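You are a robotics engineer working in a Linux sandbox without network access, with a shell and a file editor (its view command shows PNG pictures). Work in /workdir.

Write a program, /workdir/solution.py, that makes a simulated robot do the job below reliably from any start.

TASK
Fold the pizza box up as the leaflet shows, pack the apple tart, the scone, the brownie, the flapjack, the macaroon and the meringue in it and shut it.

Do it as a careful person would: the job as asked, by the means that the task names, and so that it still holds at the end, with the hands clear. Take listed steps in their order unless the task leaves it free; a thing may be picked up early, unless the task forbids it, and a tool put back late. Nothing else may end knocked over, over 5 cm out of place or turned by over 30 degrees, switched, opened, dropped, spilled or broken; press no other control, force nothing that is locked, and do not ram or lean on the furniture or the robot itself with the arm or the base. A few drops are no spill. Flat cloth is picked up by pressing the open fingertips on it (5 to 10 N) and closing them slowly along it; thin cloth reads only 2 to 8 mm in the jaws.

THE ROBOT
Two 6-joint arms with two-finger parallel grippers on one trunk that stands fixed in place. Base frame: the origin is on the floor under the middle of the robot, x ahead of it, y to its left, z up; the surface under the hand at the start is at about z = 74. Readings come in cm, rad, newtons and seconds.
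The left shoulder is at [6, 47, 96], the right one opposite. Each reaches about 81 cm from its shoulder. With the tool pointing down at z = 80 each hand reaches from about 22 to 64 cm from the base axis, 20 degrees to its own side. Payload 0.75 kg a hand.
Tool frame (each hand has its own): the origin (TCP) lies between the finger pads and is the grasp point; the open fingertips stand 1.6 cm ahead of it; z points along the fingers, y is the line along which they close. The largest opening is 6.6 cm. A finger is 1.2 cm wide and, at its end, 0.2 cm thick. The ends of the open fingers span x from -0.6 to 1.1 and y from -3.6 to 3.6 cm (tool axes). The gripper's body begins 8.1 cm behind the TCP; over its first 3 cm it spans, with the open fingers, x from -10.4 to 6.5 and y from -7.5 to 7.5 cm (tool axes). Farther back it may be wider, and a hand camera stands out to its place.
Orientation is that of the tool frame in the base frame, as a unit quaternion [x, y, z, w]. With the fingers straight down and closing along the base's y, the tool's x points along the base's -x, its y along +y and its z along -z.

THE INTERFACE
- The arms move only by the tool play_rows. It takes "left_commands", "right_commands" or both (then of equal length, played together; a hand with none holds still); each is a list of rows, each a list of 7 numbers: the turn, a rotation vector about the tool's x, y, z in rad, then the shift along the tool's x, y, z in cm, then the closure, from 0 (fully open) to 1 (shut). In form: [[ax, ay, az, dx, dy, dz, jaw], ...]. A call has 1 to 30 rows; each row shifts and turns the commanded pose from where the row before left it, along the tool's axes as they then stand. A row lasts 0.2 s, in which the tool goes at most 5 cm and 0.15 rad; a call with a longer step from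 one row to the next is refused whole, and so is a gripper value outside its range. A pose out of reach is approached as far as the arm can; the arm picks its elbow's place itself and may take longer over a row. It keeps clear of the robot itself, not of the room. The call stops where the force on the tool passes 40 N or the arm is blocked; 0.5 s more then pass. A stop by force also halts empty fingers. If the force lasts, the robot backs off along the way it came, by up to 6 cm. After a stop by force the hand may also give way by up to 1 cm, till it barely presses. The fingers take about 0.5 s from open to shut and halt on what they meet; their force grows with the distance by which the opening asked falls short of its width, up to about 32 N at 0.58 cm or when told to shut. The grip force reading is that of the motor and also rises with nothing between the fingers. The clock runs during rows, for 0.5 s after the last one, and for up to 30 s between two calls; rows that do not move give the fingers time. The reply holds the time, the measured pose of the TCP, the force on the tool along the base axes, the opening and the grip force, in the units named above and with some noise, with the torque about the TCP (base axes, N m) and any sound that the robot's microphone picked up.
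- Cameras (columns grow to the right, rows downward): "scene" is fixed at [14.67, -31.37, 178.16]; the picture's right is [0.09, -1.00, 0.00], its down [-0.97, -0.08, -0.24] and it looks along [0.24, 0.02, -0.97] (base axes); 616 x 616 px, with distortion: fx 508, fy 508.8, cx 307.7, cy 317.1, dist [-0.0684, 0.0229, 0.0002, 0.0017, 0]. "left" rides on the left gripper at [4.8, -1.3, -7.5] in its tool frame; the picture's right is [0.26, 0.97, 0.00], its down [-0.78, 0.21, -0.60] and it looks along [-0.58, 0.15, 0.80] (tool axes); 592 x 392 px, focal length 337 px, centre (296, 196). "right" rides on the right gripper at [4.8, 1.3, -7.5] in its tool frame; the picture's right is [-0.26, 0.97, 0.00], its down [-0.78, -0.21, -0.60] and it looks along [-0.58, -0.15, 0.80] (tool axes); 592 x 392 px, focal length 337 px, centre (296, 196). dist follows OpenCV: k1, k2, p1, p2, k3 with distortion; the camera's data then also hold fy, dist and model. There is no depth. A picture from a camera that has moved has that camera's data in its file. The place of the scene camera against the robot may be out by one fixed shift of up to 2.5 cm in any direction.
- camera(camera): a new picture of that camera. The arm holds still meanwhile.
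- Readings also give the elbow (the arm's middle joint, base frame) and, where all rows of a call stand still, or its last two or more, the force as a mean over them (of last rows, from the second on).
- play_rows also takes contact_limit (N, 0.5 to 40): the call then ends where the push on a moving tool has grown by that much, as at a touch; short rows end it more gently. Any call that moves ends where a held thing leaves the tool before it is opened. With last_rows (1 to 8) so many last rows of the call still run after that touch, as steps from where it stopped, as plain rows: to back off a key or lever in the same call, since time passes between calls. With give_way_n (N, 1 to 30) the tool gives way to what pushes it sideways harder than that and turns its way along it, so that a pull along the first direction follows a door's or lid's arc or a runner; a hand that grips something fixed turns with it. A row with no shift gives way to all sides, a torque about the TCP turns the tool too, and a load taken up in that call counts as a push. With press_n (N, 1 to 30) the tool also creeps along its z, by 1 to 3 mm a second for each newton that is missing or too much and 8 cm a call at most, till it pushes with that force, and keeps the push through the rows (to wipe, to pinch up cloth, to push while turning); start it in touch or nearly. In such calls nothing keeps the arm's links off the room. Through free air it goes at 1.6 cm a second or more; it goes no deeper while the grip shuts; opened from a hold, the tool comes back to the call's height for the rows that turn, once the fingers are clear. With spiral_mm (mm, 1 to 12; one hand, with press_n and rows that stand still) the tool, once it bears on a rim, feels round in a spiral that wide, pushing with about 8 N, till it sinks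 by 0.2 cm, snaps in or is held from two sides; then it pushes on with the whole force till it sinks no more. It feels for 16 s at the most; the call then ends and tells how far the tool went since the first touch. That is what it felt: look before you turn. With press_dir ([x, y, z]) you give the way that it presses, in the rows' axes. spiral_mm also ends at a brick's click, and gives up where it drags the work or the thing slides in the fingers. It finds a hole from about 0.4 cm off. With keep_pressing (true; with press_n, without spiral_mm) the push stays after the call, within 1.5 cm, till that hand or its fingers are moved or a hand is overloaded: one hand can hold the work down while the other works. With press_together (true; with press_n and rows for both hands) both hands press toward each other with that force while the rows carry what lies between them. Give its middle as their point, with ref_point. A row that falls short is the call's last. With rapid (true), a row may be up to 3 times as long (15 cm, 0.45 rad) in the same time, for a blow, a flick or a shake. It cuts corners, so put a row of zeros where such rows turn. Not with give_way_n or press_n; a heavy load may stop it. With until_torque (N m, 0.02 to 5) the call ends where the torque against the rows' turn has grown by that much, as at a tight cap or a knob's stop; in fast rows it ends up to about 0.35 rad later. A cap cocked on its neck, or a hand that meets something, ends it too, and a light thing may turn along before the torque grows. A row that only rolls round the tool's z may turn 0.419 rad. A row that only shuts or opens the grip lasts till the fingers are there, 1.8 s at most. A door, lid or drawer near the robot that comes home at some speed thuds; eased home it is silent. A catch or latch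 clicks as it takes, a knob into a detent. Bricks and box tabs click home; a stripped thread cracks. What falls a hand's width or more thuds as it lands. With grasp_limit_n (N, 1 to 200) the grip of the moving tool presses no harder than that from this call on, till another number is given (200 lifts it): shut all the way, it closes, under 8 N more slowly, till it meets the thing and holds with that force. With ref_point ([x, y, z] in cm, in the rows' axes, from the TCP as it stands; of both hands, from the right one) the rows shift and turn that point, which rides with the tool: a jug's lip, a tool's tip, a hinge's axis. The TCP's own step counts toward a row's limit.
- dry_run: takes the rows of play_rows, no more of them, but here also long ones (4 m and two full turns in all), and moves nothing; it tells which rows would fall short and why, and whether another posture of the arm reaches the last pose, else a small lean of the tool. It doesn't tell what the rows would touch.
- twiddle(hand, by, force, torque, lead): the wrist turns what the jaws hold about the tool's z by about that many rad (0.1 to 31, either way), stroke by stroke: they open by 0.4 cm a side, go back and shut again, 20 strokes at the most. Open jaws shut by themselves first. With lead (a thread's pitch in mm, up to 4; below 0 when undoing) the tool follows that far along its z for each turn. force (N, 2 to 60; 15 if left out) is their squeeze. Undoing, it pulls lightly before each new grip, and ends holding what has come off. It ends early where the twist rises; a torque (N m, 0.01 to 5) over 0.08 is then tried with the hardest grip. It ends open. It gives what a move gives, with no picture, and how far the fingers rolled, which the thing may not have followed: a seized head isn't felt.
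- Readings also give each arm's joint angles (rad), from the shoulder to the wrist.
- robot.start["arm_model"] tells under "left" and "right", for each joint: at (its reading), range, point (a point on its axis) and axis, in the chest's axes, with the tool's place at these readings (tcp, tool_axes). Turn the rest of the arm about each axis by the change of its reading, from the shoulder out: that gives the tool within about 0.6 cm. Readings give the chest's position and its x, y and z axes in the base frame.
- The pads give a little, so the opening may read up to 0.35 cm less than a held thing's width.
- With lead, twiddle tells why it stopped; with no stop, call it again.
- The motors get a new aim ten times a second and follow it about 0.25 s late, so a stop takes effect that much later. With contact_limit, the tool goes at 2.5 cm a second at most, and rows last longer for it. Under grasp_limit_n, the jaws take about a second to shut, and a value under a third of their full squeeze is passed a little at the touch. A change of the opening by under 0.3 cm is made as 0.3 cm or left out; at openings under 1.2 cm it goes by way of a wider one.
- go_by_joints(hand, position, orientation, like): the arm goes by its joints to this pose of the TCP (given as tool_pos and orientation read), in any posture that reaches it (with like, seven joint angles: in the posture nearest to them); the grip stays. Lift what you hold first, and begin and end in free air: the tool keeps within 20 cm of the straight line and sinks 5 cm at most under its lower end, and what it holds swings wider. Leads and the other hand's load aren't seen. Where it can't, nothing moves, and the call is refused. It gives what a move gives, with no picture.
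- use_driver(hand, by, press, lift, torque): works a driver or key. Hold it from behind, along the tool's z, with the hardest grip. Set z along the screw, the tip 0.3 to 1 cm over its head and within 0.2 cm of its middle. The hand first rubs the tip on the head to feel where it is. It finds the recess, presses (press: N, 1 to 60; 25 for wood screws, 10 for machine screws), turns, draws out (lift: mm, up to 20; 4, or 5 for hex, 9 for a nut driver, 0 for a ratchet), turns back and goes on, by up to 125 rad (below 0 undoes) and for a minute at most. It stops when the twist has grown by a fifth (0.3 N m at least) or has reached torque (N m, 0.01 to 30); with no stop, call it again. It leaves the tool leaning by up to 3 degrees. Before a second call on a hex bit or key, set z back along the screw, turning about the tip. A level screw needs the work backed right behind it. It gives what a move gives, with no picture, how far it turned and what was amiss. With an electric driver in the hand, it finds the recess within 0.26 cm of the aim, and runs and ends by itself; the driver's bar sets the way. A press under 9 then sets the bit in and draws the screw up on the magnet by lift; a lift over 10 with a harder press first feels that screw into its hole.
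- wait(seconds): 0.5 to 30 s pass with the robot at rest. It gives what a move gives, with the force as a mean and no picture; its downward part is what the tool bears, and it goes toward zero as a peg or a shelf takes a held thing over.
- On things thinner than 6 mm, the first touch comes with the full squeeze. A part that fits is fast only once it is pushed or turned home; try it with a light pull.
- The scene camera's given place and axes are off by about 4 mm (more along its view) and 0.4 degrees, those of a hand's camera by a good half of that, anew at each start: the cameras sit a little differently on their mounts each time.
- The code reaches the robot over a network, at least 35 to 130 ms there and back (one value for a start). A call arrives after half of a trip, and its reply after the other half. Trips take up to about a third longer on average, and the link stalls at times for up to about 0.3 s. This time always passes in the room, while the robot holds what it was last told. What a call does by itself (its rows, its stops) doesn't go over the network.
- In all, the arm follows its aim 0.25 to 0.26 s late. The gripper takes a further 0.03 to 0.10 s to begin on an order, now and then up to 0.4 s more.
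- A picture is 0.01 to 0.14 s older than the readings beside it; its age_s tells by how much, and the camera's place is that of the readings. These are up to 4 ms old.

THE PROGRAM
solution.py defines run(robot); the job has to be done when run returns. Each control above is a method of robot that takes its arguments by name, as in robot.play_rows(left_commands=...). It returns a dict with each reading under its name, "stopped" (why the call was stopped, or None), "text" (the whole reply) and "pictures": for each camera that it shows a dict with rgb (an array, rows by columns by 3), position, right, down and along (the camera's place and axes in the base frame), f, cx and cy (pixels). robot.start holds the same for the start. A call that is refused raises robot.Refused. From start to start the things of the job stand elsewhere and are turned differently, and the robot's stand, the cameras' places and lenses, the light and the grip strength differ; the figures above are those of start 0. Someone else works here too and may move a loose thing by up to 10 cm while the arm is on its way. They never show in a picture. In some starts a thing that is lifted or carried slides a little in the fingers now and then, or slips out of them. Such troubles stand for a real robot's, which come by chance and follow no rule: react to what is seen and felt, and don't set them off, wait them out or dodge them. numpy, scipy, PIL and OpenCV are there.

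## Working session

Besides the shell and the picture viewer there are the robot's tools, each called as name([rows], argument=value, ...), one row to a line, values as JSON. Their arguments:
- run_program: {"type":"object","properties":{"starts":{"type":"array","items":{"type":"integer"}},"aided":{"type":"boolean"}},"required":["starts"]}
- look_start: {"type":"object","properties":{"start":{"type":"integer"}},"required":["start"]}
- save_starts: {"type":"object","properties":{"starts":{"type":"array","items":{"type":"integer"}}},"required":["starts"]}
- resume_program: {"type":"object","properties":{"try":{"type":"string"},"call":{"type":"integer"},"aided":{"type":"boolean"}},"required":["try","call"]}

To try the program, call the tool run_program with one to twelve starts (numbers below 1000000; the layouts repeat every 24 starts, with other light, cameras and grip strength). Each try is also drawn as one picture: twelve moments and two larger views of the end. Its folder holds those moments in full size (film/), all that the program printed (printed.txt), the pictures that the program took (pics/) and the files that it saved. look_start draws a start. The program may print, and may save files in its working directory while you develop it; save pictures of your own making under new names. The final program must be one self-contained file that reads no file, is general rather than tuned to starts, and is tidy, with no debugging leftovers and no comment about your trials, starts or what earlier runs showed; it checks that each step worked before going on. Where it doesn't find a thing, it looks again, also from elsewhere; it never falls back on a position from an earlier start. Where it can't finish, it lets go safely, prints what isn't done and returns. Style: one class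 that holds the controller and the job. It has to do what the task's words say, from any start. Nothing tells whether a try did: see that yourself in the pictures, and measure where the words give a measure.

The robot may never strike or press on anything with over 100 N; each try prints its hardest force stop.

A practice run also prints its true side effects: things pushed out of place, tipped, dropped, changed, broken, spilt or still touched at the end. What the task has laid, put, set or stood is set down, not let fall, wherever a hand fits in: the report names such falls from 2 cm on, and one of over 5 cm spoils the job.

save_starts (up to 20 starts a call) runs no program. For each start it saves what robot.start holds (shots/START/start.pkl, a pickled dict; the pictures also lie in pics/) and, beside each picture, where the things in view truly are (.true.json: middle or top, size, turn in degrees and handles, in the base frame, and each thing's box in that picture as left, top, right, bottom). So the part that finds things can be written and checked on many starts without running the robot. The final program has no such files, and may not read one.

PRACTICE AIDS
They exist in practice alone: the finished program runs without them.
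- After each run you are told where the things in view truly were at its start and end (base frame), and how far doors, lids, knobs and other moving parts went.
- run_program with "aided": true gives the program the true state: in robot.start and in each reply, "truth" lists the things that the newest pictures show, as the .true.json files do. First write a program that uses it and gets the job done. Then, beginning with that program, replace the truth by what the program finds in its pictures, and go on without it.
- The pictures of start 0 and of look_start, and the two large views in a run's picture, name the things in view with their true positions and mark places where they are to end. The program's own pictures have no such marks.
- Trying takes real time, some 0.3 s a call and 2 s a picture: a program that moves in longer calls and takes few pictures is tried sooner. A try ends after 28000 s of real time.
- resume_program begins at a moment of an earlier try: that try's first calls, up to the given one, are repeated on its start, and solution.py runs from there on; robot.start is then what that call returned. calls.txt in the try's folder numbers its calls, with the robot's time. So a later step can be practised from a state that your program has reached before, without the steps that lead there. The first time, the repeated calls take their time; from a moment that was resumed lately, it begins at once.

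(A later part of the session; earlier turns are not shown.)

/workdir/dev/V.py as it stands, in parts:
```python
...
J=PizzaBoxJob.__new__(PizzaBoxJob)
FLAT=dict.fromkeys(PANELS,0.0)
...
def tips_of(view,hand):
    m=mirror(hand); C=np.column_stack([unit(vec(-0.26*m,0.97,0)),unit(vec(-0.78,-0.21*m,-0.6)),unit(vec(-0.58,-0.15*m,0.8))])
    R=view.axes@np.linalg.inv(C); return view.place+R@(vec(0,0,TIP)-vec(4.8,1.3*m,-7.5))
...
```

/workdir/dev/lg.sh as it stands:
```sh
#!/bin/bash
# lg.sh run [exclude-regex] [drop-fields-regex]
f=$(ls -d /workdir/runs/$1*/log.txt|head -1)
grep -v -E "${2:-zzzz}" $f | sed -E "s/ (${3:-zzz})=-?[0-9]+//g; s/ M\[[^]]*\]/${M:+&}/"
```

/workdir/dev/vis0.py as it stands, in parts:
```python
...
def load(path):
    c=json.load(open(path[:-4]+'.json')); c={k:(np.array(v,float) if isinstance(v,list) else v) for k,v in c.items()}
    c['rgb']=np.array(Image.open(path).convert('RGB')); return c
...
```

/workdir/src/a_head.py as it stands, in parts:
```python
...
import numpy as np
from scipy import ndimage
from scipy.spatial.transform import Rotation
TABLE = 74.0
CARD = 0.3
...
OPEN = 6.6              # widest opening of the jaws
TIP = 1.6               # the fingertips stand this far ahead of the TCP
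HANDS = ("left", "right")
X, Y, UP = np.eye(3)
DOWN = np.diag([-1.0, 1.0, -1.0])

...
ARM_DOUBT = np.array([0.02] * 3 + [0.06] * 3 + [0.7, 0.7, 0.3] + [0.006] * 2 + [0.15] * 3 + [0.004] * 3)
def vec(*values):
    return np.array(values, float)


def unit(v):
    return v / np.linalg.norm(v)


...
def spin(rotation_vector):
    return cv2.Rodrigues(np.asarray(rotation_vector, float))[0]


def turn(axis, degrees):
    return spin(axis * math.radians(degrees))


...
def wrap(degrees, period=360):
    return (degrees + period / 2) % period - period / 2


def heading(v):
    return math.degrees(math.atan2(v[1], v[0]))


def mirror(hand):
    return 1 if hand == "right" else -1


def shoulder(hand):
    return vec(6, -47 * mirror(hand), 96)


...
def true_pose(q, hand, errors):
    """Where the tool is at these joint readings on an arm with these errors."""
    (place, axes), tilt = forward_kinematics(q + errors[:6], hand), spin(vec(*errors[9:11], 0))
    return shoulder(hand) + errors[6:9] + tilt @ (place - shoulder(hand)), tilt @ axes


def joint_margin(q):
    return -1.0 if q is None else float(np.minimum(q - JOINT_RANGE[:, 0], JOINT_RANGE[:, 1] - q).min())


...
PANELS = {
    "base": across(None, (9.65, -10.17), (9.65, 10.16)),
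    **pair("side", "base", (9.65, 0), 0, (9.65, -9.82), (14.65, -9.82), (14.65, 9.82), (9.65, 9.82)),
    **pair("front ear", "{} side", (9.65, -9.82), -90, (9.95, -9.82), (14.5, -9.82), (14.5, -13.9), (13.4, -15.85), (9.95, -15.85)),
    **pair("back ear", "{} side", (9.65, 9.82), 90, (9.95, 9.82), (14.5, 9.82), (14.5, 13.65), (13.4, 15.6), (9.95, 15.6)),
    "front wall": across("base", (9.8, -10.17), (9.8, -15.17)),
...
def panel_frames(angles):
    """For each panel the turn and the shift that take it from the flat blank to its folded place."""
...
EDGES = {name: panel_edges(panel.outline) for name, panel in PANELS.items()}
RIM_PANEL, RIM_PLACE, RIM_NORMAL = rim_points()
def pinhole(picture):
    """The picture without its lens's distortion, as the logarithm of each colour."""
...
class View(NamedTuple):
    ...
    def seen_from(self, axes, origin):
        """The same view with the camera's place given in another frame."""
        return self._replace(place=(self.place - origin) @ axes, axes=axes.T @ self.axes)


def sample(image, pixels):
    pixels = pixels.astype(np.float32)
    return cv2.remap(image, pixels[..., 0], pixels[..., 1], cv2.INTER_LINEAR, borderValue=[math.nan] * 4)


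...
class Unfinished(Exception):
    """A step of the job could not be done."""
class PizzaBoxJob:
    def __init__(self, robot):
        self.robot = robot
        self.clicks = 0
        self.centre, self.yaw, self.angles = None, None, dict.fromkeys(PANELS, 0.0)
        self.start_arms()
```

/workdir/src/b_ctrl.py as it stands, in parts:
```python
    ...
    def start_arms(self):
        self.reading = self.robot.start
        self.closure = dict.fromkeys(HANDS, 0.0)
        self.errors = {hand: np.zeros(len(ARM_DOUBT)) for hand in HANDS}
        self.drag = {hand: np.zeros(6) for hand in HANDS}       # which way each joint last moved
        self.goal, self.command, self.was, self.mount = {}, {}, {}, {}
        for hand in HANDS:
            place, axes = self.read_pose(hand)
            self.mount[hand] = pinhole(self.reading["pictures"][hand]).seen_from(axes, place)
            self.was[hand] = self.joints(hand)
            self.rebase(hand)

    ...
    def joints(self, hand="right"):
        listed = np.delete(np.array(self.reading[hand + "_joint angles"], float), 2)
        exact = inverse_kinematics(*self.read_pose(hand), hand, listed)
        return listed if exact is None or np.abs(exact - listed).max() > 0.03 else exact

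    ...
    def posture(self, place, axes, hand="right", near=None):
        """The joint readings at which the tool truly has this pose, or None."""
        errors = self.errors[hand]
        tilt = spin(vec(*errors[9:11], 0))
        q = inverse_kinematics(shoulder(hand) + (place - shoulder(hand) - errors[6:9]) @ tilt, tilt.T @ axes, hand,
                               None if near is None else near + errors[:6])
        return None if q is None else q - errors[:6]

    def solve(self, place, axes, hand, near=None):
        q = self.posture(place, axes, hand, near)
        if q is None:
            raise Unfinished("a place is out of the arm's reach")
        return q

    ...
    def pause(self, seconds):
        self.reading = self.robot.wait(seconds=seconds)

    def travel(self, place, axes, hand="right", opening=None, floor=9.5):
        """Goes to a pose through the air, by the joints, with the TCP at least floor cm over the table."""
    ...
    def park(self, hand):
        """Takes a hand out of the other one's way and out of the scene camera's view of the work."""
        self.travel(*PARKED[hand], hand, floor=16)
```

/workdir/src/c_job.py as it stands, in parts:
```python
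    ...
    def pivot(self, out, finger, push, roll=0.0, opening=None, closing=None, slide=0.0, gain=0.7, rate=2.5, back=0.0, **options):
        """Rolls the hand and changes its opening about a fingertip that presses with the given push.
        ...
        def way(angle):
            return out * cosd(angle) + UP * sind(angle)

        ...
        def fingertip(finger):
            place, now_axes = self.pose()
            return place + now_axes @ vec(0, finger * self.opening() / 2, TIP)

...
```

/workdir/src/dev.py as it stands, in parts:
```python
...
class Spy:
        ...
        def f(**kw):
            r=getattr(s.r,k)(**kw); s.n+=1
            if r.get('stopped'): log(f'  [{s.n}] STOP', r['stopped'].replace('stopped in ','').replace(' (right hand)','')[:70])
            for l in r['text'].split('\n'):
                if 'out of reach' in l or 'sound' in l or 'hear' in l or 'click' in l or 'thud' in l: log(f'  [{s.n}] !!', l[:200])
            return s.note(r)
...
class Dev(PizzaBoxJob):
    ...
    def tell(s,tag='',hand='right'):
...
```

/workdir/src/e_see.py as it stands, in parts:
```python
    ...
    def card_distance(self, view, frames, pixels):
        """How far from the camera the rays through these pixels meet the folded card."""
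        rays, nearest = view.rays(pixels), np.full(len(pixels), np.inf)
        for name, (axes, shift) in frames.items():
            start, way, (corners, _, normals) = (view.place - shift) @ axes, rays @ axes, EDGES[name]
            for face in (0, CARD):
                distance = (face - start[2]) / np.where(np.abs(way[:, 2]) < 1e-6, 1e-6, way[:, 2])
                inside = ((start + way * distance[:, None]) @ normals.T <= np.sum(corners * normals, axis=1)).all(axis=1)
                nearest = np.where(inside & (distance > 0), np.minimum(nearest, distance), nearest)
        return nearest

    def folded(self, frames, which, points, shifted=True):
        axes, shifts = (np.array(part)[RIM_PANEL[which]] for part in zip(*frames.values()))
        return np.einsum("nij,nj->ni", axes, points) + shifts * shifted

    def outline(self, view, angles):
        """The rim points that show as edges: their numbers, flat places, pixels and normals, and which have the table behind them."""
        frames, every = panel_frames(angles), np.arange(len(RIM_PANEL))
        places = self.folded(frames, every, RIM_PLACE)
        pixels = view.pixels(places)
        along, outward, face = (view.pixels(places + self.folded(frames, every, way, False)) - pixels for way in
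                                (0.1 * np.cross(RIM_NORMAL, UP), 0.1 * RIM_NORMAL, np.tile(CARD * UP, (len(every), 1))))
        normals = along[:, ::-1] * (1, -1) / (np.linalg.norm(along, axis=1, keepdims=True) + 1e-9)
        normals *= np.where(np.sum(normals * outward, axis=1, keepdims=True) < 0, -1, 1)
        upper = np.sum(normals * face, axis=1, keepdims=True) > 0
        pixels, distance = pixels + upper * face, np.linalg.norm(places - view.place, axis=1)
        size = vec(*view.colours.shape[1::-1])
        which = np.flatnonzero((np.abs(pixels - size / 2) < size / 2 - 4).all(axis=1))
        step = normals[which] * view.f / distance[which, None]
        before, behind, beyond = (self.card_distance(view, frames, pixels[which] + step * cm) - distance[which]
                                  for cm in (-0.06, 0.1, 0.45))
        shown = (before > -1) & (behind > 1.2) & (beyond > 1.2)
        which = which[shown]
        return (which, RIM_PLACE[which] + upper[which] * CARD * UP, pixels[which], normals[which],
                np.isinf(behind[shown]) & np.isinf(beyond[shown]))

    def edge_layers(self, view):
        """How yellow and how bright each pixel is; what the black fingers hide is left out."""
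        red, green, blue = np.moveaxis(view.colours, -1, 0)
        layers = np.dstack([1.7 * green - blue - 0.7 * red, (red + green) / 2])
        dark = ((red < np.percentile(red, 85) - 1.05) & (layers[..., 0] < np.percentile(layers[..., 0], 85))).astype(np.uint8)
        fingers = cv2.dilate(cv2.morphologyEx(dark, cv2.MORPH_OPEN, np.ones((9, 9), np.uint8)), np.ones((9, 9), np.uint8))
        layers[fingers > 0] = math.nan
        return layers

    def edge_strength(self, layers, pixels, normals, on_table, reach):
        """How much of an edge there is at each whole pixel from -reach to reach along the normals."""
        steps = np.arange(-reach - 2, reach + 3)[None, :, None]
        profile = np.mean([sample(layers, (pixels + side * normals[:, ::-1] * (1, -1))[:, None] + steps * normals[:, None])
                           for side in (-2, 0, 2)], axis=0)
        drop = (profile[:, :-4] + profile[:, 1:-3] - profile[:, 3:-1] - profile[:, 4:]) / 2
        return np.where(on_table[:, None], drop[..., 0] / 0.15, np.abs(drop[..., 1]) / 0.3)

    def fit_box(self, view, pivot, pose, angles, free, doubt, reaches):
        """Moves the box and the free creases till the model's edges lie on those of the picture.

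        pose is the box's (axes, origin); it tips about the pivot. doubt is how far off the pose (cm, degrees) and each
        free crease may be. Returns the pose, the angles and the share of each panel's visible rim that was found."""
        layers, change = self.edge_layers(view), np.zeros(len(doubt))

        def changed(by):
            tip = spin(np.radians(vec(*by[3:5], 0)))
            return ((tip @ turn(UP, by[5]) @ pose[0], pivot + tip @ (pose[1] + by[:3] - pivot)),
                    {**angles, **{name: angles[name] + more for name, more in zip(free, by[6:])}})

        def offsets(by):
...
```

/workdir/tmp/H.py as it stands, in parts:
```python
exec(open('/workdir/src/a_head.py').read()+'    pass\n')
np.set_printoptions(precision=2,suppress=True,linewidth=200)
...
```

```bash
cd /workdir; git init -q 2>/dev/null; rm src/e_see.py; mv src/c_job.py tmp/old_c_job.py; mv src/d_pack.py tmp/old_d_pack.py; cat > src/c_see.py <<'EOF'

    # ---------------------------------------------------------------- seeing the box

    def at(self, x, y, z=0.0):
        return self.centre + turn(UP, self.yaw) @ vec(x, y, z)

    def camera_pose(self, q, hand, errors):
        (place, axes), mount = true_pose(q, hand, errors), self.mount[hand]
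        return {"place": place + axes @ (mount.place + errors[11:14]), "axes": axes @ spin(errors[14:]) @ mount.axes}

    def view(self, camera):
        view = pinhole(self.robot.camera(camera=camera)["pictures"][camera])
        if camera == "scene":
            return view._replace(place=view.place + self.scene_error)
        return view._replace(**self.camera_pose(self.joints(camera), camera, self.errors[camera]))

    def view_of(self, focus, axes, hand, height):
        """A picture of a point, taken with the hand's axes as given and the fingertips this high; None if out of reach."""
        sight = axes @ unit(vec(-0.4, -0.1 * mirror(hand), 0.9))
        camera = axes @ self.mount[hand].place
        place = focus - camera - sight * (TABLE + height + TIP + camera[2] - focus[2]) / -sight[2]
        q = self.posture(place, axes, hand)
        if joint_margin(q) < 0.12 or q[2] < 0.35 or q[4] < 0.2 or place[0] < 26:
            return None
        self.travel(place, axes, hand, opening=OPEN, floor=min(height, self.headroom()))
        self.pause(0.5)
        return self.view(hand)

    def headroom(self):
        """The height over the table at which the TCP passes over the box."""
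        frames = panel_frames(self.angles)
        return max(9.5, self.folded(frames, np.arange(len(RIM_PANEL)), RIM_PLACE)[:, 2].max() + 4)

    def card_distance(self, view, frames, pixels):
        """How far from the camera the rays through these pixels meet the folded card."""
        rays, nearest = view.rays(pixels), np.full(len(pixels), np.inf)
        for name, (axes, shift) in frames.items():
            start, way, (corners, _, normals) = (view.place - shift) @ axes, rays @ axes, EDGES[name]
            for face in (0, CARD):
                distance = (face - start[2]) / np.where(np.abs(way[:, 2]) < 1e-6, 1e-6, way[:, 2])
                inside = ((start + way * distance[:, None]) @ normals.T <= np.sum(corners * normals, axis=1)).all(axis=1)
                nearest = np.where(inside & (distance > 0), np.minimum(nearest, distance), nearest)
        return nearest

    def folded(self, frames, which, points, shifted=True):
        axes, shifts = (np.array(part)[RIM_PANEL[which]] for part in zip(*frames.values()))
        return np.einsum("nij,nj->ni", axes, points) + shifts * shifted

    def outline(self, view, angles):
        """The rim points that show as edges: their numbers, flat places, pixels and normals, and which have the table behind them."""
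        frames, every = panel_frames(angles), np.arange(len(RIM_PANEL))
        places = self.folded(frames, every, RIM_PLACE)
        pixels = view.pixels(places)
        along, outward, face = (view.pixels(places + self.folded(frames, every, way, False)) - pixels for way in
                                (0.1 * np.cross(RIM_NORMAL, UP), 0.1 * RIM_NORMAL, np.tile(CARD * UP, (len(every), 1))))
        normals = along[:, ::-1] * (1, -1) / (np.linalg.norm(along, axis=1, keepdims=True) + 1e-9)
        normals *= np.where(np.sum(normals * outward, axis=1, keepdims=True) < 0, -1, 1)
        upper = np.sum(normals * face, axis=1, keepdims=True) > 0
        pixels, distance = pixels + upper * face, np.linalg.norm(places - view.place, axis=1)
        size = vec(*view.colours.shape[1::-1])
        which = np.flatnonzero((np.abs(pixels - size / 2) < size / 2 - 4).all(axis=1))
        step = normals[which] * view.f / distance[which, None]
        before, behind, beyond = (self.card_distance(view, frames, pixels[which] + step * cm) - distance[which]
                                  for cm in (-0.06, 0.1, 0.45))
        shown = (before > -1) & (behind > 1.2) & (beyond > 1.2)
        which = which[shown]
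        return (which, RIM_PLACE[which] + upper[which] * CARD * UP, pixels[which], normals[which],
                np.isinf(behind[shown]) & np.isinf(beyond[shown]))

    def edge_layers(self, view):
        """How yellow and how bright each pixel is; what the black fingers hide is left out."""
        red, green, blue = np.moveaxis(view.colours, -1, 0)
        layers = np.dstack([1.7 * green - blue - 0.7 * red, (red + green) / 2])
        dark = ((red < np.percentile(red, 85) - 1.05) & (layers[..., 0] < np.percentile(layers[..., 0], 85))).astype(np.uint8)
        fingers = cv2.dilate(cv2.morphologyEx(dark, cv2.MORPH_OPEN, np.ones((9, 9), np.uint8)), np.ones((9, 9), np.uint8))
        layers[fingers > 0] = math.nan
        return layers

    def edge_strength(self, layers, pixels, normals, on_table, reach):
        """How much of an edge there is at each whole pixel from -reach to reach along the normals."""
        steps = np.arange(-reach - 2, reach + 3)[None, :, None]
        profile = np.mean([sample(layers, (pixels + side * normals[:, ::-1] * (1, -1))[:, None] + steps * normals[:, None])
                           for side in (-2, 0, 2)], axis=0)
        drop = (profile[:, :-4] + profile[:, 1:-3] - profile[:, 3:-1] - profile[:, 4:]) / 2
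        return np.where(on_table[:, None], drop[..., 0] / 0.15, np.abs(drop[..., 1]) / 0.3)

    def fit_box(self, view, pivot, pose, angles, free, doubt, reaches):
        """Moves the box and the free creases till the model's edges lie on those of the picture.

        pose is the box's (axes, origin); it tips about the pivot. doubt is how far off the pose (cm, degrees) and each
        free crease may be."""
        layers, change = self.edge_layers(view), np.zeros(len(doubt))

        def changed(by):
            tip = spin(np.radians(vec(*by[3:5], 0)))
            return ((tip @ turn(UP, by[5]) @ pose[0], pivot + tip @ (pose[1] + by[:3] - pivot)),
                    {**angles, **{name: angles[name] + more for name, more in zip(free, by[6:])}})

        def offsets(by):
            to_pose, to_angles = changed(by)
            moved = view.seen_from(*to_pose).pixels(self.folded(panel_frames(to_angles), which, places))
            return np.sum((moved - pixels) * normals, axis=1)

        for reach in reaches:
            now_pose, now_angles = changed(change)
            which, places, pixels, normals, on_table = self.outline(view.seen_from(*now_pose), now_angles)
            if len(which) < 20:
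                return Fit(pose, angles, 0.0, *np.zeros((3, 0)))
            strength = self.edge_strength(layers, pixels, normals, on_table, reach)
            clear = np.isfinite(strength[:, reach])
            strength = np.nan_to_num(strength)
            best = np.argmax(strength[:, 1:-1] * (1 - 0.4 * np.linspace(-1, 1, 2 * reach - 1) ** 2), axis=1) + 1
            before, peak, after = (strength[np.arange(len(best)), best + side] for side in (-1, 0, 1))
            found = best - reach + np.clip((after - before) / np.maximum(4 * peak - 2 * before - 2 * after, 1e-3), -1, 1)
            weight = np.clip((peak - 0.25) / 0.35, 0, 1) * clear * np.where(on_table | (reach < 10), 1, 0.1)
            here = offsets(change)
            slopes = np.column_stack([(offsets(change + 0.01 * one) - here) / 0.01 for one in np.eye(len(doubt))])
            step = np.zeros(len(doubt))
            for scale in np.geomspace(reach, max(reach / 6, 0.8), 6):
                robust = weight / (1 + ((found - here - slopes @ step) / scale) ** 2) / (4 * scale ** 2 + 4)
                step = np.linalg.solve(slopes.T @ (slopes * robust[:, None]) + np.diag(doubt ** -2.0),
                                       slopes.T @ (robust * (found - here)) - change / doubt ** 2)
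            change += step
        matched = clear & (peak > 0.35) & (np.abs(found - here - slopes @ step) < 1.6)
        self._debug = pixels, normals, on_table, clear, matched, found - here - slopes @ step, which
        pose, angles = changed(change)
        return Fit(pose, angles, np.sum(matched & on_table) / (np.sum(clear & on_table) + 12),
                   self.folded(panel_frames(angles), which, places)[matched],
                   (pixels + found[:, None] * normals)[matched], normals[matched])

    def search_box(self, view, yaws):
        """Finds the box anywhere on the table in a picture of the scene camera."""
        cell, half = 0.5, 84
        ground = np.stack([*np.meshgrid(np.arange(20, 80, cell), np.arange(-80, 30, cell), indexing="ij")], axis=-1)
        wide = np.pad(ground, ((half, half), (half, half), (0, 0)), "reflect", reflect_type="odd")
        yellow = sample(self.edge_layers(view)[..., 0], view.pixels(np.dstack([wide, np.full(wide.shape[:2], TABLE)])))
        card = np.nan_to_num(np.clip((yellow - np.nanpercentile(yellow[half:-half, half:-half], 30)) / 0.2, 0, 1), nan=0.3)
        seen = view.seen_from(turn(UP, self.yaw), self.centre)
        _, _, pixels, normals, on_table = self.outline(seen, self.angles)
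        rays = [seen.rays((pixels + side * normals * seen.f / np.linalg.norm(seen.place))[on_table]) for side in (-0.8, 0.8)]
        inside, outside = (seen.place - way * seen.place[2] / way[:, 2:] for way in rays)
        found = []
        for yaw in yaws:
            pattern = np.zeros((2 * half + 1, 2 * half + 1), np.float32)
            for points, sign in ((inside, 1), (outside, -1)):
                cells = np.clip(np.round((points @ turn(UP, yaw).T)[:, :2] / cell).astype(int), -half, half) + half
                np.add.at(pattern, tuple(cells.T), sign)
            scores = cv2.matchTemplate(card, pattern, cv2.TM_CCORR)
            found.append((scores.max(), yaw, *ground[np.unravel_index(scores.argmax(), scores.shape)]))
        _, yaw, x, y = max(found)
        centre = vec(x, y, TABLE)
        return self.fit_box(view, centre, (turn(UP, yaw), centre), self.angles, [], vec(1, 1, 1, 0.05, 0.05, 3), (8, 5, 4))

    def adopt(self, fit):
        self.centre, self.yaw, self.angles = vec(*fit.pose[1][:2], TABLE), heading(fit.pose[0][:, 0]), fit.angles

    def find_box(self, yaws):
        """Looks for the box with the scene camera, with the arms out of its way."""
        for hand in HANDS:
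            self.park(hand)
        for _ in range(3):
            fit = self.search_box(self.view("scene"), yaws)
            if fit.quality > 0.4:
                return self.adopt(fit)
        raise Unfinished("the box was not found")

    def calibrate(self, hand, wanted):
        """Learns how far an arm and its camera are from their readings, from pictures of the flat blank."""
        sightings, missed = [], 0
        foci = ((0, 12), (0, -14), (8, 14), (-8, -12), (8, -12), (-8, 14), (0, 30))

        def misfit(unknown):
            errors, (x, y, yaw) = unknown[:-3] * ARM_DOUBT, unknown[-3:]
            pose = turn(UP, self.yaw + yaw), self.centre + vec(x, y, 0)
            gaps = [np.sum((self.mount[hand]._replace(**self.camera_pose(q, hand, errors)).seen_from(*pose).pixels(fit.points)
                            - fit.pixels) * fit.normals, axis=1) for q, fit in sightings]
            return np.concatenate([*(np.arctan(gap) / 2 for gap in gaps), unknown[:-3], unknown[-3:] / (2 if hand == "right" else 0.01)])

        for number in range(400):
            focus = self.at(*foci[number % len(foci)])
            roll = heading(focus - shoulder(hand)) + wrap(137.5 * number, 250)
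            lean = turn(turn(UP, 97 * number) @ X, (0, 25, 12)[number % 3])
            view = self.view_of(focus, lean @ turn(UP, roll) @ DOWN, hand, (24, 14, 19, 11)[number % 4] if sightings else 26)
            if view is None:
                continue
            doubt = vec(1.5, 1.5, 0.7, 4, 4, 5) / min(1 + len(sightings), 3)
            fit = max((self.fit_box(view, self.fingertip(0, hand), (turn(UP, self.yaw), self.centre + off), self.angles, [], doubt,
                                    (40, 24, 12, 6, 4, 4)) for off in ([0 * X] if sightings else NEAR)), key=lambda fit: fit.quality)
            self.tell(f"calibrate {number} quality {fit.quality:.2f} n {len(fit.points)}", hand)
            if fit.quality < 0.6:
                missed += 1
                if missed > 8:
                    break
                if missed % 2 == 0:
                    self.find_box(np.arange(0, 360, 3))
                    sightings = []
                continue
            sightings.append((self.joints(hand), fit))
            unknown = np.concatenate([self.errors[hand] / ARM_DOUBT, np.zeros(3)])
            unknown = optimize.least_squares(misfit, unknown).x
            self.errors[hand] = unknown[:-3] * ARM_DOUBT
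            self.centre, self.yaw = self.centre + vec(*unknown[-3:-1], 0), self.yaw + unknown[-1]
            if len(sightings) == wanted:
                return
        raise Unfinished(f"the {hand} hand's camera did not make out the blank")
EOF
python3 - <<'EOF'
s=open('/workdir/src/a_head.py').read()
s=s.replace('from scipy import ndimage','from scipy import ndimage, optimize')
s=s.replace('''def sample(image''','''class Fit(NamedTuple):
    """The box as one picture shows it, and the edge points that were found: on the box, in the picture, and their normals."""
    pose: tuple
    angles: dict
    quality: float
    points: np.ndarray
    pixels: np.ndarray
    normals: np.ndarray


def sample(image''')
s=s.replace('''DOWN = np.diag''','''NEAR = (0 * X, 2.5 * X, -2.5 * X, 2.5 * Y, -2.5 * Y)
DOWN = np.diag''')
s=s.replace('''        self.centre, self.yaw, self.angles = None, None, dict.fromkeys(PANELS, 0.0)
''','''        self.centre, self.yaw, self.angles = vec(45, -30, TABLE), 0.0, dict.fromkeys(PANELS, 0.0)
        self.scene_error = np.zeros(3)
''')
open('/workdir/src/a_head.py','w').write(s)
EOF
cat > tmp/t.py <<'EOF'
exec(open('/workdir/dev/V.py').read())
import pickle,time
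for st in range(24):
    S=pickle.load(open(f'shots/{st}/start.pkl','rb')); T=json.load(open(f'shots/{st}/pics/000_scene.true.json'))['things']; c,yaw=true_pose(T)
    J.centre,J.yaw,J.angles=vec(45,-30,TABLE),0.,FLAT
    t=time.time(); f=J.search_box(pinhole(S['pictures']['scene']),np.arange(0,360,3)); t=time.time()-t; J.adopt(f)
    v=pinhole(S['pictures']['right']); piv=tips_of(v,'right')
    fs=[J.fit_box(v,piv,(turn(UP,J.yaw),J.centre+o),FLAT,[],vec(1.5,1.5,.7,4,4,5),(40,24,12,6,4,4)) for o in NEAR]
    print(st,f'{t:.1f}s q {f.quality:.2f}',f.pose[1]-c,round(wrap(J.yaw-yaw),1),np.array([f.quality for f in fs]))
EOF
python3 tmp/t.py
```

```text
0 0.4s q 0.67 [0.57 0.29 0.87] 0.2 [0.91 0.88 0.91 0.88 0.88]
1 0.4s q 0.80 [ 1.24 -0.39  0.29] -0.1 [0.9  0.9  0.9  0.9  0.88]
2 0.4s q 0.73 [1.03 0.98 0.28] 0.1 [0.8  0.73 0.84 0.74 0.8 ]
3 0.4s q 0.83 [-1.16 -0.16  0.04] 0.3 [0.87 0.87 0.86 0.88 0.87]
4 0.4s q 0.69 [-1.44 -0.42  1.07] 0.4 [0.91 0.91 0.89 0.91 0.9 ]
5 0.4s q 0.85 [-1.66  2.17  0.05] 0.1 [0.92 0.92 0.92 0.45 0.92]
6 0.4s q 0.76 [ 0.86 -0.3   0.34] -0.0 [0.9  0.87 0.9  0.9  0.91]
7 0.4s q 0.73 [-1.44  0.04  0.59] -0.1 [0.91 0.91 0.02 0.91 0.91]
8 0.3s q 0.72 [-0.37  0.29  0.72] 0.1 [0.9  0.9  0.91 0.9  0.9 ]
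9 0.4s q 0.88 [0.66 2.5  0.26] -0.4 [0.94 0.94 0.94 0.94 0.94]
10 0.4s q 0.75 [-0.96 -0.16  1.25] 0.1 [0.86 0.85 0.76 0.85 0.57]
11 0.4s q 0.68 [1.36 1.35 0.55] 0.3 [0.62 0.57 0.68 0.17 0.59]
12 0.3s q 0.68 [-1.54  0.5   1.1 ] -0.1 [0.79 0.8  0.62 0.58 0.8 ]
13 0.3s q 0.88 [-1.95  0.55  0.95] -0.0 [0.89 0.9  0.89 0.89 0.9 ]
14 0.3s q 0.81 [-0.38  1.19  0.2 ] 0.2 [0.94 0.93 0.94 0.93 0.94]
15 0.4s q 0.70 [1.26 1.64 0.83] 0.1 [0.9  0.42 0.91 0.45 0.91]
16 0.4s q 0.95 [ 0.19 -0.99  0.9 ] -0.2 [0.95 0.95 0.95 0.95 0.95]
17 0.4s q 0.92 [-1.5   1.35  1.65] 0.5 [0.94 0.94 0.94 0.94 0.94]
18 0.4s q 0.64 [0.3  1.95 0.07] -0.2 [0.81 0.8  0.73 0.5  0.81]
19 0.4s q 0.88 [ 0.01 -0.46  1.41] 0.4 [0.9 0.9 0.9 0.9 0.9]
20 0.4s q 0.72 [1.45 0.61 0.07] -0.6 [0.92 0.92 0.92 0.92 0.92]
21 0.4s q 0.83 [ 0.58 -0.95  0.07] 0.2 [0.93 0.93 0.93 0.29 0.93]
22 0.4s q 0.79 [0.11 1.7  0.57] 0.0 [0.89 0.35 0.89 0.4  0.89]
23 0.4s q 0.67 [ 0.6  -0.33  1.22] 0.1 [0.79 0.8  0.79 0.8  0.8 ]
```

```bash
cd /workdir; for r in 052 054 055 058 059 060 062; do echo "### $r"; dev/lg.sh $r "level|slid|touch:" "Rs|Ls|Rbe|Lbe" | cut -c1-170; done
```

```text
### 052
inset 1.7683161481798626 lean 55.0 heel 0.0
267 down roll -0 b -0.56: op 6.55/0 F[3 5 17] [0.3 1.8 0.2][0.4 -4.7 0.2] box 42.5,-46.3,181.5 Rfe=73 Iw=41 Lfe=74
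268 a roll -1 b -0.74: op 4.20/0 F[2 4 19] [0.3 1.8 0.2][0.4 -2.4 0.1] box 42.5,-46.3,181.4 Rfe=73 Wt=5 Iw=59 Lfe=74
269 b roll -4 b -0.52: op 2.80/2 F[-1 4 19] [0.3 1.8 0.2][0.3 -1. 0. ] box 42.5,-46.3,181.4 Rfe=73 Wt=8 Iw=71 Lfe=74
270 c roll -4 b -0.71: op 2.77/1 F[4 9 25] [0.3 1.8 0.2][0.3 -0.9 0. ] box 42.5,-46.3,181.4 Rfe=73 Wt=8 Iw=71 Lfe=74
272 pinch 14 roll -4 b -0.69: op 2.72/12 F[1 9 27] [0.3 1.8 0.2][0.3 -0.9 -0. ] box 42.5,-46.3,181.4 Rfe=73 Wt=8 Iw=73 Lfe=74
273 pinch 15 roll -2 b -0.99: op 2.66/14 F[0 9 33] [0.3 1.9 0.2][0.3 -0.8 0.1] box 42.5,-46.3,181.4 Rfe=73 Wt=13 Iw=73 Lfe=74
274 pinch 15 roll -0 b -1.21: op 2.63/14 F[-1 9 30] [0.3 1.9 0.2][0.3 -0.8 0.2] box 42.5,-46.3,181.4 Rfe=73 Wt=16 Iw=73 Lfe=74
275 pinch 15 roll 1 b -1.16: op 2.63/14 F[1 9 27] [0.2 1.9 0.2][0.3 -0.8 0.3] box 42.5,-46.3,181.4 Rfe=73 Wt=18 Iw=73 Lfe=74
276 pinch 15 roll 4 b -1.09: op 2.63/13 F[1 10 27] [0.2 1.9 0.3][0.2 -0.7 0.4] box 42.5,-46.3,181.4 Rfe=73 Wt=21 Iw=73 Lfe=74
277 pinch 15 roll 6 b -1.00: op 2.60/13 F[-1 9 31] [0.2 1.9 0.3][0.2 -0.7 0.5] box 42.5,-46.3,181.4 Rfe=73 Wt=23 Iw=73 Lfe=74
278 pinch 15 roll 7 b -0.91: op 2.60/12 F[0 9 26] [0.1 1.9 0.3][0.1 -0.6 0.6] box 42.5,-46.3,181.4 Rfe=73 Wt=25 Iw=72 Lfe=74
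279 pinch 15 roll 10 b -0.64: op 2.55/14 F[-1 10 31] [0.1 2. 0.3][0.1 -0.5 0.8] box 42.5,-46.3,181.4 Rfe=73 Wt=30 Iw=70 Lfe=74
280 pinch 15 roll 11 b -0.82: op 2.52/14 F[-1 8 29] [0.1 2. 0.3][0.1 -0.5 0.8] box 42.5,-46.3,181.4 Rfe=73 Wt=37 Iw=66 Lfe=74
281 pinch 16 roll 13 b -0.61: op 2.44/14 F[-1 9 29] [0. 2. 0.3][0.1 -0.3 0.9] box 42.5,-46.3,181.4 Rfe=73 Wt=46 Iw=62 Lfe=74
282 pinch 16 roll 15 b -0.48: op 2.35/15 F[-1 9 24] [0. 2. 0.4][0.1 -0.2 1. ] box 42.5,-46.3,181.4 Rfe=73 Wt=53 Iw=61 Lfe=74
283 pinch 16 roll 17 b -0.34: op 2.24/15 F[0 9 26] [0. 2.1 0.4][0. -0.1 1. ] box 42.5,-46.3,181.4 Rfe=73 Wt=62 Iw=61 Lfe=74
### 054
285 open roll 8 b -0.39: op 3.19/0 F[0 8 19] [0.2 2. 0.3][0.2 -1.2 0.8] box 42.4,-46.5,181.4 Rfe=73 Wt=36 Iw=48 Lfe=74
286 back roll -3 b -0.45: op 3.28/0 F[-1 4 23] [0.3 1.9 0.2][0.3 -1.4 0.1] box 42.4,-46.5,181.4 Rfe=73 Wt=31 Iw=41 Lfe=74
287 close roll -3 b -0.56: op 2.80/0 F[1 8 26] [0.3 1.9 0.2][0.3 -0.9 0.1] box 42.4,-46.5,181.6 Rfe=73 Wt=33 Iw=44 Lfe=74
289 pinch 16 roll -3 b -0.26: op 2.44/16 F[1 8 29] [0.3 1.8 0.2][0.3 -0.6 0. ] box 42.4,-46.5,181.6 Rfe=73 Wt=42 Iw=47 Lfe=74
290 pinch 18 roll -1 b -0.75: op 2.35/16 F[1 10 33] [0.2 1.9 0.2][0.2 -0.5 0.1] box 42.4,-46.5,181.6 Rfe=73 Wt=52 Iw=47 Lfe=74
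291 pinch 20 roll 1 b -0.81: op 2.24/18 F[-2 10 31] [0.2 1.9 0.2][0.2 -0.4 0.3] box 42.4,-46.5,181.6 Rfe=73 Wt=65 Iw=44 Lfe=74
292 pinch 20 roll 3 b -0.76: op 2.13/18 F[0 9 30] [0.2 1.9 0.3][0.2 -0.2 0.4] box 42.4,-46.5,181.6 Rfe=73 Wt=77 Iw=42 Lfe=74
293 pinch 20 roll 4 b -0.88: op 2.02/17 F[0 10 27] [0.2 1.9 0.3][0.2 -0.1 0.4] box 42.4,-46.5,181.6 Rfe=73 Wt=87 Iw=33 Lfe=74
294 pinch 20 roll 7 b -1.03: op 1.99/18 F[0 10 28] [0.1 1.9 0.3][0.1 -0. 0.5] box 42.4,-46.5,181.6 Rfe=73 Wt=91 Iw=32 Lfe=74
295 pinch 20 roll 7 b -0.87: op 1.99/16 F[0 12 28] [0.1 1.9 0.3][0.1 -0.1 0.5] box 42.4,-46.5,181.6 Rfe=73 Wt=91 Iw=32 Lfe=74
301 clamp roll -3 b -2.67: op 0.34/32 F[2 0 18] [0.3 -0. 0.3][0.3 -0.4 0.2] box 42.5,-47.1,181.7 Rfe=72 Wt=66 Iw=27 Lfe=74
304 roll roll 7 b -6.19: op 0.34/32 F[-3 -2 12] [0.2 0.1 0.3][0.2 -0.3 0.4] box 42.5,-47.0,181.7 Rfe=72 Iw=28 Lfe=74
305 roll roll 17 b -7.95: op 0.36/32 F[-1 -1 8] [0.1 0.2 0.4][0. -0.1 0.5] box 42.5,-47.0,181.7 Rfe=72 Iw=35 Lfe=74
306 roll roll 26 b -5.38: op 0.39/32 F[-1 -1 11] [-0. 0.3 0.4][-0. -0. 0.6] box 42.5,-47.0,181.7 Rfe=72 Iw=43 Lfe=74
307 roll roll 36 b -8.94: op 0.39/32 F[1 0 7] [-0.1 0.4 0.5][-0.1 0.1 0.7] box 42.5,-47.0,181.7 Rfe=75 Iw=46 Lfe=75
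308 roll roll 46 b 1.39: op 0.42/32 F[0 -1 9] [-0.2 0.5 0.4][-0.2 0.3 0.7] box 42.5,-47.0,181.7 Rfe=81 Iw=45 Lfe=81
### 055
298 off: op 4.00/0 F[0 0 -3] [0.4 2.6 6.5][0.3 -1.4 6.4] box 42.5,-47.0,181.4 Rfe=72 Wt=50 Iw=39 Lfe=74
-- 0
314 pinch b -0.37: op 5.46/16 F[-2 10 28] [-0.1 0.3 0.2][0.1 -5.1 0.1] box 42.5,-47.0,181.3 Rfe=72 Wt=85 Iw=39 Lfe=74
315 rolled -0: op 5.43/18 F[-1 10 31] [-0.1 0.3 0.2][0.1 -5.1 0.1] box 42.5,-47.0,181.3 Rfe=72 Wt=86 Iw=39 Lfe=74
316 rolled 1: op 5.43/18 F[1 12 28] [-0.1 0.4 0.2][0. -5.1 0.4] box 42.5,-47.0,181.3 Rfe=72 Wt=86 Iw=39 Fw=3 Lfe=74
317 rolled 3: op 5.43/18 F[0 12 27] [-0.1 0.4 0.2][0. -5.1 0.5] box 42.5,-47.0,181.3 Rfe=72 Wt=86 Iw=39 Fw=5 Lfe=74
318 rolled 5: op 5.40/18 F[-2 11 31] [-0.1 0.4 0.3][-0. -5. 0.7] box 42.5,-47.0,181.3 Rfe=73 Wt=86 Iw=39 Fw=7 Lfe=74
319 rolled 7: op 5.40/17 F[-1 11 28] [-0.2 0.4 0.3][-0.1 -5. 1. ] box 42.5,-47.0,181.3 Rfe=74 Wt=86 Iw=38 Fw=10 Lfe=74
320 rolled 10: op 5.38/17 F[2 12 25] [-0.2 0.4 0.3][-0.1 -4.9 1.3] box 42.5,-47.0,181.3 Rfe=75 Wt=86 Iw=37 Fw=13 Lfe=75
321 rolled 13: op 5.35/15 F[-3 10 33] [-0.3 0.4 0.3][-0.2 -4.8 1.6] box 42.5,-47.0,181.3 Rfe=77 Wt=86 Iw=36 Fw=17 Lfe=77
322 rolled 17: op 5.35/15 F[-2 10 26] [-0.3 0.5 0.4][-0.2 -4.6 1.9] box 42.5,-47.0,181.3 Rfe=79 Wt=86 Iw=35 Fw=20 Lfe=79
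323 rolled 22: op 4.93/9 F[-1 10 24] [-0.2 0.1 0.4][-0.2 -4.4 2.2] box 42.6,-47.5,181.4 Rfe=78 Wt=84 Iw=34 Fw=24 Lfe=78
324 rolled 27: op 4.93/10 F[-1 9 23] [-0.3 0.2 0.4][-0.3 -4.2 2.7] box 42.6,-47.5,181.7 Rfe=82 Wt=84 Iw=33 Fw=29 Lfe=82
325 rolled 33: op 4.87/8 F[-1 8 21] [-0.3 0.2 0.5][-0.3 -3.9 3.1] box 42.6,-47.6,182.3 Rfe=87 Wt=84 Iw=32 Fw=35 Lfe=87
326 rolled 39: op 4.87/8 F[-1 8 22] [-0.3 0.2 0.5][-0.3 -3.5 3.6] box 42.6,-47.6,182.2 Rfe=92 Wt=84 Iw=30 Fw=41 Lfe=92
327 rolled 45: op 4.90/8 F[-2 8 21] [-0.4 0.3 0.5][-0.3 -3.1 3.9] box 42.6,-47.6,182.2 Rfe=97 Wt=83 Iw=29 Fw=47 Lfe=97
328 rolled 48: op 4.87/8 F[0 8 19] [-0.3 0.4 0.5][-0.3 -2.9 4.1] box 42.6,-47.6,182.2 Rfe=99 Wt=82 Iw=28 Fw=50 Lfe=99
331 off: op 6.61/0 F[-1 0 -3] [0.1 0.3 4.5][-0. -6.2 5.2] box 42.6,-47.7,182.3 Rfe=73 Wt=51 Iw=41 Fw=22 Lfe=74
-- 22.2
347 pinch b 0.19: op 6.24/8 F[-1 11 25] [-0.4 0.8 0.2][-0.3 -5.5 0.1] box 42.6,-47.7,182.3 Rfe=73 Wt=51 Iw=41 Fw=22 Lfe=74
348 rolled 3: op 5.43/0 F[0 10 28] [-0.5 0.8 0.3][-0.4 -4.6 0.6] box 42.6,-47.7,182.2 Rfe=73 Wt=51 Iw=41 Fw=27 Lfe=74
349 rolled 9: op 4.79/0 F[0 7 23] [-0.6 0.9 0.3][-0.5 -3.8 1.1] box 42.6,-47.7,182.2 Rfe=74 Wt=53 Iw=41 Fw=43 Lfe=75
350 rolled 15: op 3.95/0 F[-1 6 19] [-0.6 0.9 0.4][-0.7 -2.9 1.4] box 42.6,-47.8,182.2 Rfe=80 Wt=52 Iw=41 Fw=61 Lfe=80
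351 rolled 21: op 3.05/0 F[1 6 17] [-0.7 1. 0.4][-0.7 -1.8 1.5] box 42.6,-47.8,182.2 Rfe=92 Wt=44 Iw=38 Fw=79 Lfe=90
352 rolled 27: op 2.16/3 F[0 5 15] [-0.7 1.1 0.4][-0.8 -0.9 1.4] box 42.6,-47.8,182.5 Rfe=110 Wt=30 Iw=30 Fw=94 Lfe=112
355 off: op 6.61/0 F[-2 -1 -2] [0. 0.8 6.1][-0.2 -5.8 6.8] box 42.5,-48.0,182.5 Rfe=74 Wt=42 Iw=32 Fw=46 Lfe=74
-- 46.1
### 058
374 above: op 6.58/0 F[0 0 0] [-0.1 -2.3 7.8][-0. -8.4 5.6] box 42.6,-48.4,182.9 Wt=47 Iw=38 Fw=41
375 lead (41.1, 46.9, 126.5): op 6.58/0 F[1 0 2] [0. -1.8 7.2][0.1 -7.9 5. ] box 42.6,-48.4,182.9 Wt=47 Iw=38 Fw=41
376 lead (50, 54, 148): op 6.58/0 F[3 3 -1] [0. -0.3 6.7][0.1 -6.5 4.5] box 42.6,-48.4,182.9 Wt=54 Iw=42 Fw=47
377 lead (62, 56, 166): op 6.16/0 F[4 4 -1] [0. 0.9 6.3][0.1 -4.9 4.2] box 42.7,-48.7,182.6 Wt=58 Iw=45 Fw=54
378 lead (72, 56, 178): op 5.57/0 F[4 3 1] [0. 1.9 6. ][0.1 -3.3 4.1] box 42.7,-48.7,182.6 Wt=58 Iw=46 Fw=63
379 lead (82, 56, 186): op 4.98/0 F[2 2 1] [-0. 2.9 5.6][0. -1.8 3.9] box 42.7,-48.8,182.8 Wt=57 Iw=47 Fw=72
380 lead (90, 55, 191): op 4.42/2 F[2 4 3] [-0. 2.9 5.4][0. -1.3 3.9] box 42.8,-49.2,182.8 Wt=57 Iw=47 Fw=76
381 over: op 4.42/2 F[3 4 2] [-0. 3. 5.3][0.1 -1.1 3.8] box 42.8,-49.6,182.9 Wt=57 Iw=47 Fw=78
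383 z 5.3: op 4.37/0 F[2 2 -1] [0.1 2.7 5.4][0.1 -1.4 3.9] box 42.8,-50.1,183.2 Wt=58 Iw=48 Fw=74
384 z 5.6: op 4.37/0 F[2 1 -2] [0.1 2.1 5.6][0.1 -2. 4.1] box 42.8,-50.7,183.3 Wt=58 Iw=48 Fw=68
385 z 5.9: op 4.37/0 F[2 1 -2] [0.1 1.6 5.9][0.1 -2.6 4.4] box 42.8,-51.4,183.5 Wt=58 Iw=47 Fw=63
386 z 5.4: op 4.42/3 F[-4 -1 12] [0. 1.8 5.7][-0. -2.4 4.2] box 42.8,-51.4,183.5 Wt=55 Iw=52 Fw=65
387 z 4.9: op 4.42/2 F[-1 -1 8] [0. 2. 5.][-0. -2.2 3.5] box 42.8,-51.4,183.5 Wt=60 Iw=56 Fw=66
388 z 5.3: op 4.37/0 F[1 0 -2] [0. 1.9 5.2][-0. -2.2 3.7] box 42.8,-51.4,183.5 Wt=60 Iw=55 Fw=64
389 z 5.7: op 4.37/1 F[2 1 -2] [-0. 1.7 5.6][-0. -2.4 4.1] box 42.7,-51.5,183.8 Wt=60 Iw=50 Fw=63
390 z 5.2: op 4.37/0 F[-2 0 6] [-0.1 1.7 5.6][-0.2 -2.4 4. ] box 42.7,-51.5,183.9 Wt=60 Iw=50 Fw=63
391 z 4.7: op 4.42/2 F[-2 -2 8] [-0. 1.9 4.9][-0.1 -2.2 3.4] box 42.8,-51.5,183.6 Wt=62 Iw=56 Fw=65
392 z 4.3: op 4.45/3 F[-6 -1 17] [-0. 2. 4.8][-0.1 -2.2 3.2] box 42.8,-51.5,183.6 Wt=59 Iw=60 Fw=66
### 059
394 push: op 4.40/2 F[-1 6 18] [-0. 2.1 4.8][-0.1 -2. 3.2] box 42.8,-51.5,183.6 Wt=56 Iw=63 Fw=67
395 push: op 4.37/0 F[1 2 6] [0.1 3. 4.4][0. -1.1 2.9] box 42.7,-51.6,183.8 Wt=60 Iw=59 Fw=75
396 push: op 4.42/1 F[3 4 9] [0.1 3.2 4.2][0. -0.9 2.6] box 42.6,-51.8,184.1 Wt=61 Iw=59 Fw=76
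397 push: op 4.45/2 F[2 5 9] [0.1 3.3 4.1][0. -0.8 2.5] box 42.6,-52.1,184.1 Wt=59 Iw=61 Fw=77
398 push: op 4.45/3 F[1 5 12] [0.2 3.4 4. ][0.1 -0.7 2.4] box 42.6,-52.8,183.8 Wt=57 Iw=64 Fw=78
399 push: op 4.45/3 F[2 7 13] [0.1 3.5 3.9][0.1 -0.6 2.3] box 42.6,-52.8,183.8 Wt=55 Iw=66 Fw=80
400 push: op 4.48/3 F[1 5 10] [0.2 3.6 3.8][0. -0.6 2.2] box 42.5,-53.8,183.5 Wt=55 Iw=66 Fw=80
401 push: op 4.45/3 F[2 5 11] [0.1 3.6 3.7][0. -0.6 2.1] box 42.5,-53.8,183.5 Wt=55 Iw=66 Fw=81
402 push: op 4.48/4 F[1 7 13] [0.1 3.7 3.6][0. -0.5 2. ] box 42.5,-53.8,183.5 Wt=55 Iw=68 Fw=82
403 push: op 4.48/4 F[3 5 12] [0.1 3.7 3.5][0. -0.4 1.9] box 42.4,-54.6,183.3 Wt=54 Iw=69 Fw=83
404 push: op 4.48/4 F[0 4 12] [0.2 3.7 3.4][0.1 -0.5 1.8] box 42.5,-55.3,183.2 Wt=54 Iw=70 Fw=84
405 push: op 4.48/4 F[1 7 14] [0.2 3.8 3.3][0.1 -0.4 1.6] box 42.5,-55.3,183.2 Wt=54 Iw=71 Fw=84
### 060
408 lean: op 4.00/5 F[5 3 7] [0.2 3.5 2.8][0. -0.3 1.6] box 42.3,-56.1,182.8 Rfe=97 Wt=47 Iw=86 Fw=87
  [409] STOP row 5: the held thing left the tool; the commanded pose is now the mea
410 lean: op 3.36/2 F[0 0 1] [0.3 3. 2. ][0.1 -0.3 1.2] box 42.0,-56.6,183.0 Rfe=89 Wt=65 Iw=80 Fw=88
  [411] STOP row 5: the held thing left the tool; the commanded pose is now the mea
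412 lean: op 2.74/2 F[1 0 1] [0.3 2.5 1.5][0.2 -0.2 1. ] box 41.8,-56.9,183.6 Rfe=89 Wt=70 Iw=85 Fw=88
  [413] STOP row 4: the held thing left the tool; the commanded pose is now the mea
414 lean: op 2.07/2 F[1 0 1] [0.3 1.8 1.1][0.2 -0.2 0.9] box 41.6,-57.2,184.1 Rfe=90 Wt=75 Iw=90 Fw=89
416 close 3.2: op 2.63/2 F[3 0 -2] [0.2 2.6 2.5][0.2 -0.1 2.5] box 41.9,-57.4,183.9 z74.8 t3 Rfe=89 Wt=74 Iw=82 Fw=88
417 close 2.6: op 2.10/2 F[2 0 -1] [0.2 2. 2.5][0.2 -0.1 2.5] box 41.9,-57.3,184.0 z74.8 t3 Rfe=90 Wt=77 Iw=87 Fw=88
418 close 2.0: op 1.68/6 F[1 -1 1] [0.2 1.6 2.1][0.2 -0.1 2.1] box 41.9,-57.3,184.2 z74.5 t2 Rfe=90 Wt=77 Iw=92 Fw=89
419 close 1.4: op 1.46/17 F[1 -1 2] [0.3 1.4 1.8][0.2 -0. 1.8] box 41.9,-57.2,183.9 z74.4 t1 Rfe=90 Wt=74 Iw=98 Fw=89
420 close 0.9: op 1.23/16 F[0 0 1] [0.3 1.2 1.6][0.2 -0. 1.6] box 41.9,-57.1,184.2 z74.3 t1 Rfe=90 Wt=71 Iw=104 Fw=89
421 pinch: op 0.81/32 F[0 0 0] [0.2 0.8 1.6][0.2 -0. 1.6] box 41.9,-57.0,184.6 z74.4 t0 Rfe=90 Wt=72 Iw=108 Fw=90
422 pinched: op 0.81/32 F[0 0 1] [0.3 0.8 1.6][0.2 -0. 1.6] box 41.9,-57.0,184.5 z74.4 t0 Rfe=90 Wt=72 Iw=108 Fw=90
424 open: op 2.55/1 F[1 0 2] [0.3 2.4 1.6][0.2 -0.2 1.6] box 41.8,-56.4,184.5 Rfe=89 Wt=68 Iw=89 Fw=88
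425 open: op 4.51/0 F[0 0 1] [0.3 2.2 1.5][0.1 -2.3 1.6] box 41.8,-57.4,184.5 Rfe=84 Wt=39 Iw=65 Fw=60
### 062
423 ease: op 0.90/6 F[2 -1 7] [0.2 0.8 1.4][0.2 -0.1 1.4] box 41.7,-57.1,184.8 Wt=73 Iw=107 Fw=90
424 ease: op 0.90/6 F[1 0 7] [0.2 0.8 1.4][0.2 -0.1 1.3] box 41.7,-57.1,184.8 Wt=74 Iw=106 Fw=90
425 open: op 3.00/0 F[3 0 -1] [0.8 1.9 1. ][0.7 -1.1 1. ] box 41.7,-57.0,184.6 Wt=74 Iw=105 Fw=90
426 up: op 3.00/0 F[0 0 -2] [0.7 1.9 7.4][0.6 -1.1 7.4] box 41.7,-57.0,184.6 Wt=74 Iw=105 Fw=90
432 above: op 6.61/0 F[0 -1 -2] [-3.3 0.4 6.4][3.4 0.4 6.5] box 41.7,-57.0,184.6 Wt=74 Iw=105 Fw=90
  [434] !! heard: click, click
434 press 10: op 6.58/0 F[0 0 12] [-3.2 0.2 5.4][3.4 0.2 5.4] box 41.7,-57.0,184.6 Wt=81 Iw=98 Fw=90
435 press 18: op 6.58/0 F[0 -1 16] [-3.2 0.2 5.4][3.4 0.2 5.4] box 41.7,-57.0,184.8 Wt=81 Iw=98 Fw=90
436 press 26: op 6.61/0 F[2 0 21] [-3.2 0.2 5.4][3.4 0.2 5.4] box 41.7,-57.0,184.8 Wt=84 Iw=95 Fw=90
437 press 33: op 6.61/0 F[5 0 22] [-3.2 0.3 5.4][3.4 0.3 5.3] box 41.7,-57.0,184.6 Wt=86 Iw=93 Fw=90
438 press 33: op 6.61/0 F[1 0 29] [-3.2 0.3 5.3][3.4 0.3 5.3] box 41.7,-57.0,184.6 Wt=90 Iw=89 Fw=90
439 off: op 6.61/0 F[0 0 -3] [-2.5 0.3 7.3][4.1 0.2 7.7] box 41.0,-57.1,185.4 Wt=91 Iw=89 Fw=89
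440 seated: op 6.61/0 F[0 0 -3] [-2.5 0.3 7.3][4.1 0.2 7.7] box 41.0,-57.1,185.4 Wt=91 Iw=89 Fw=89
```

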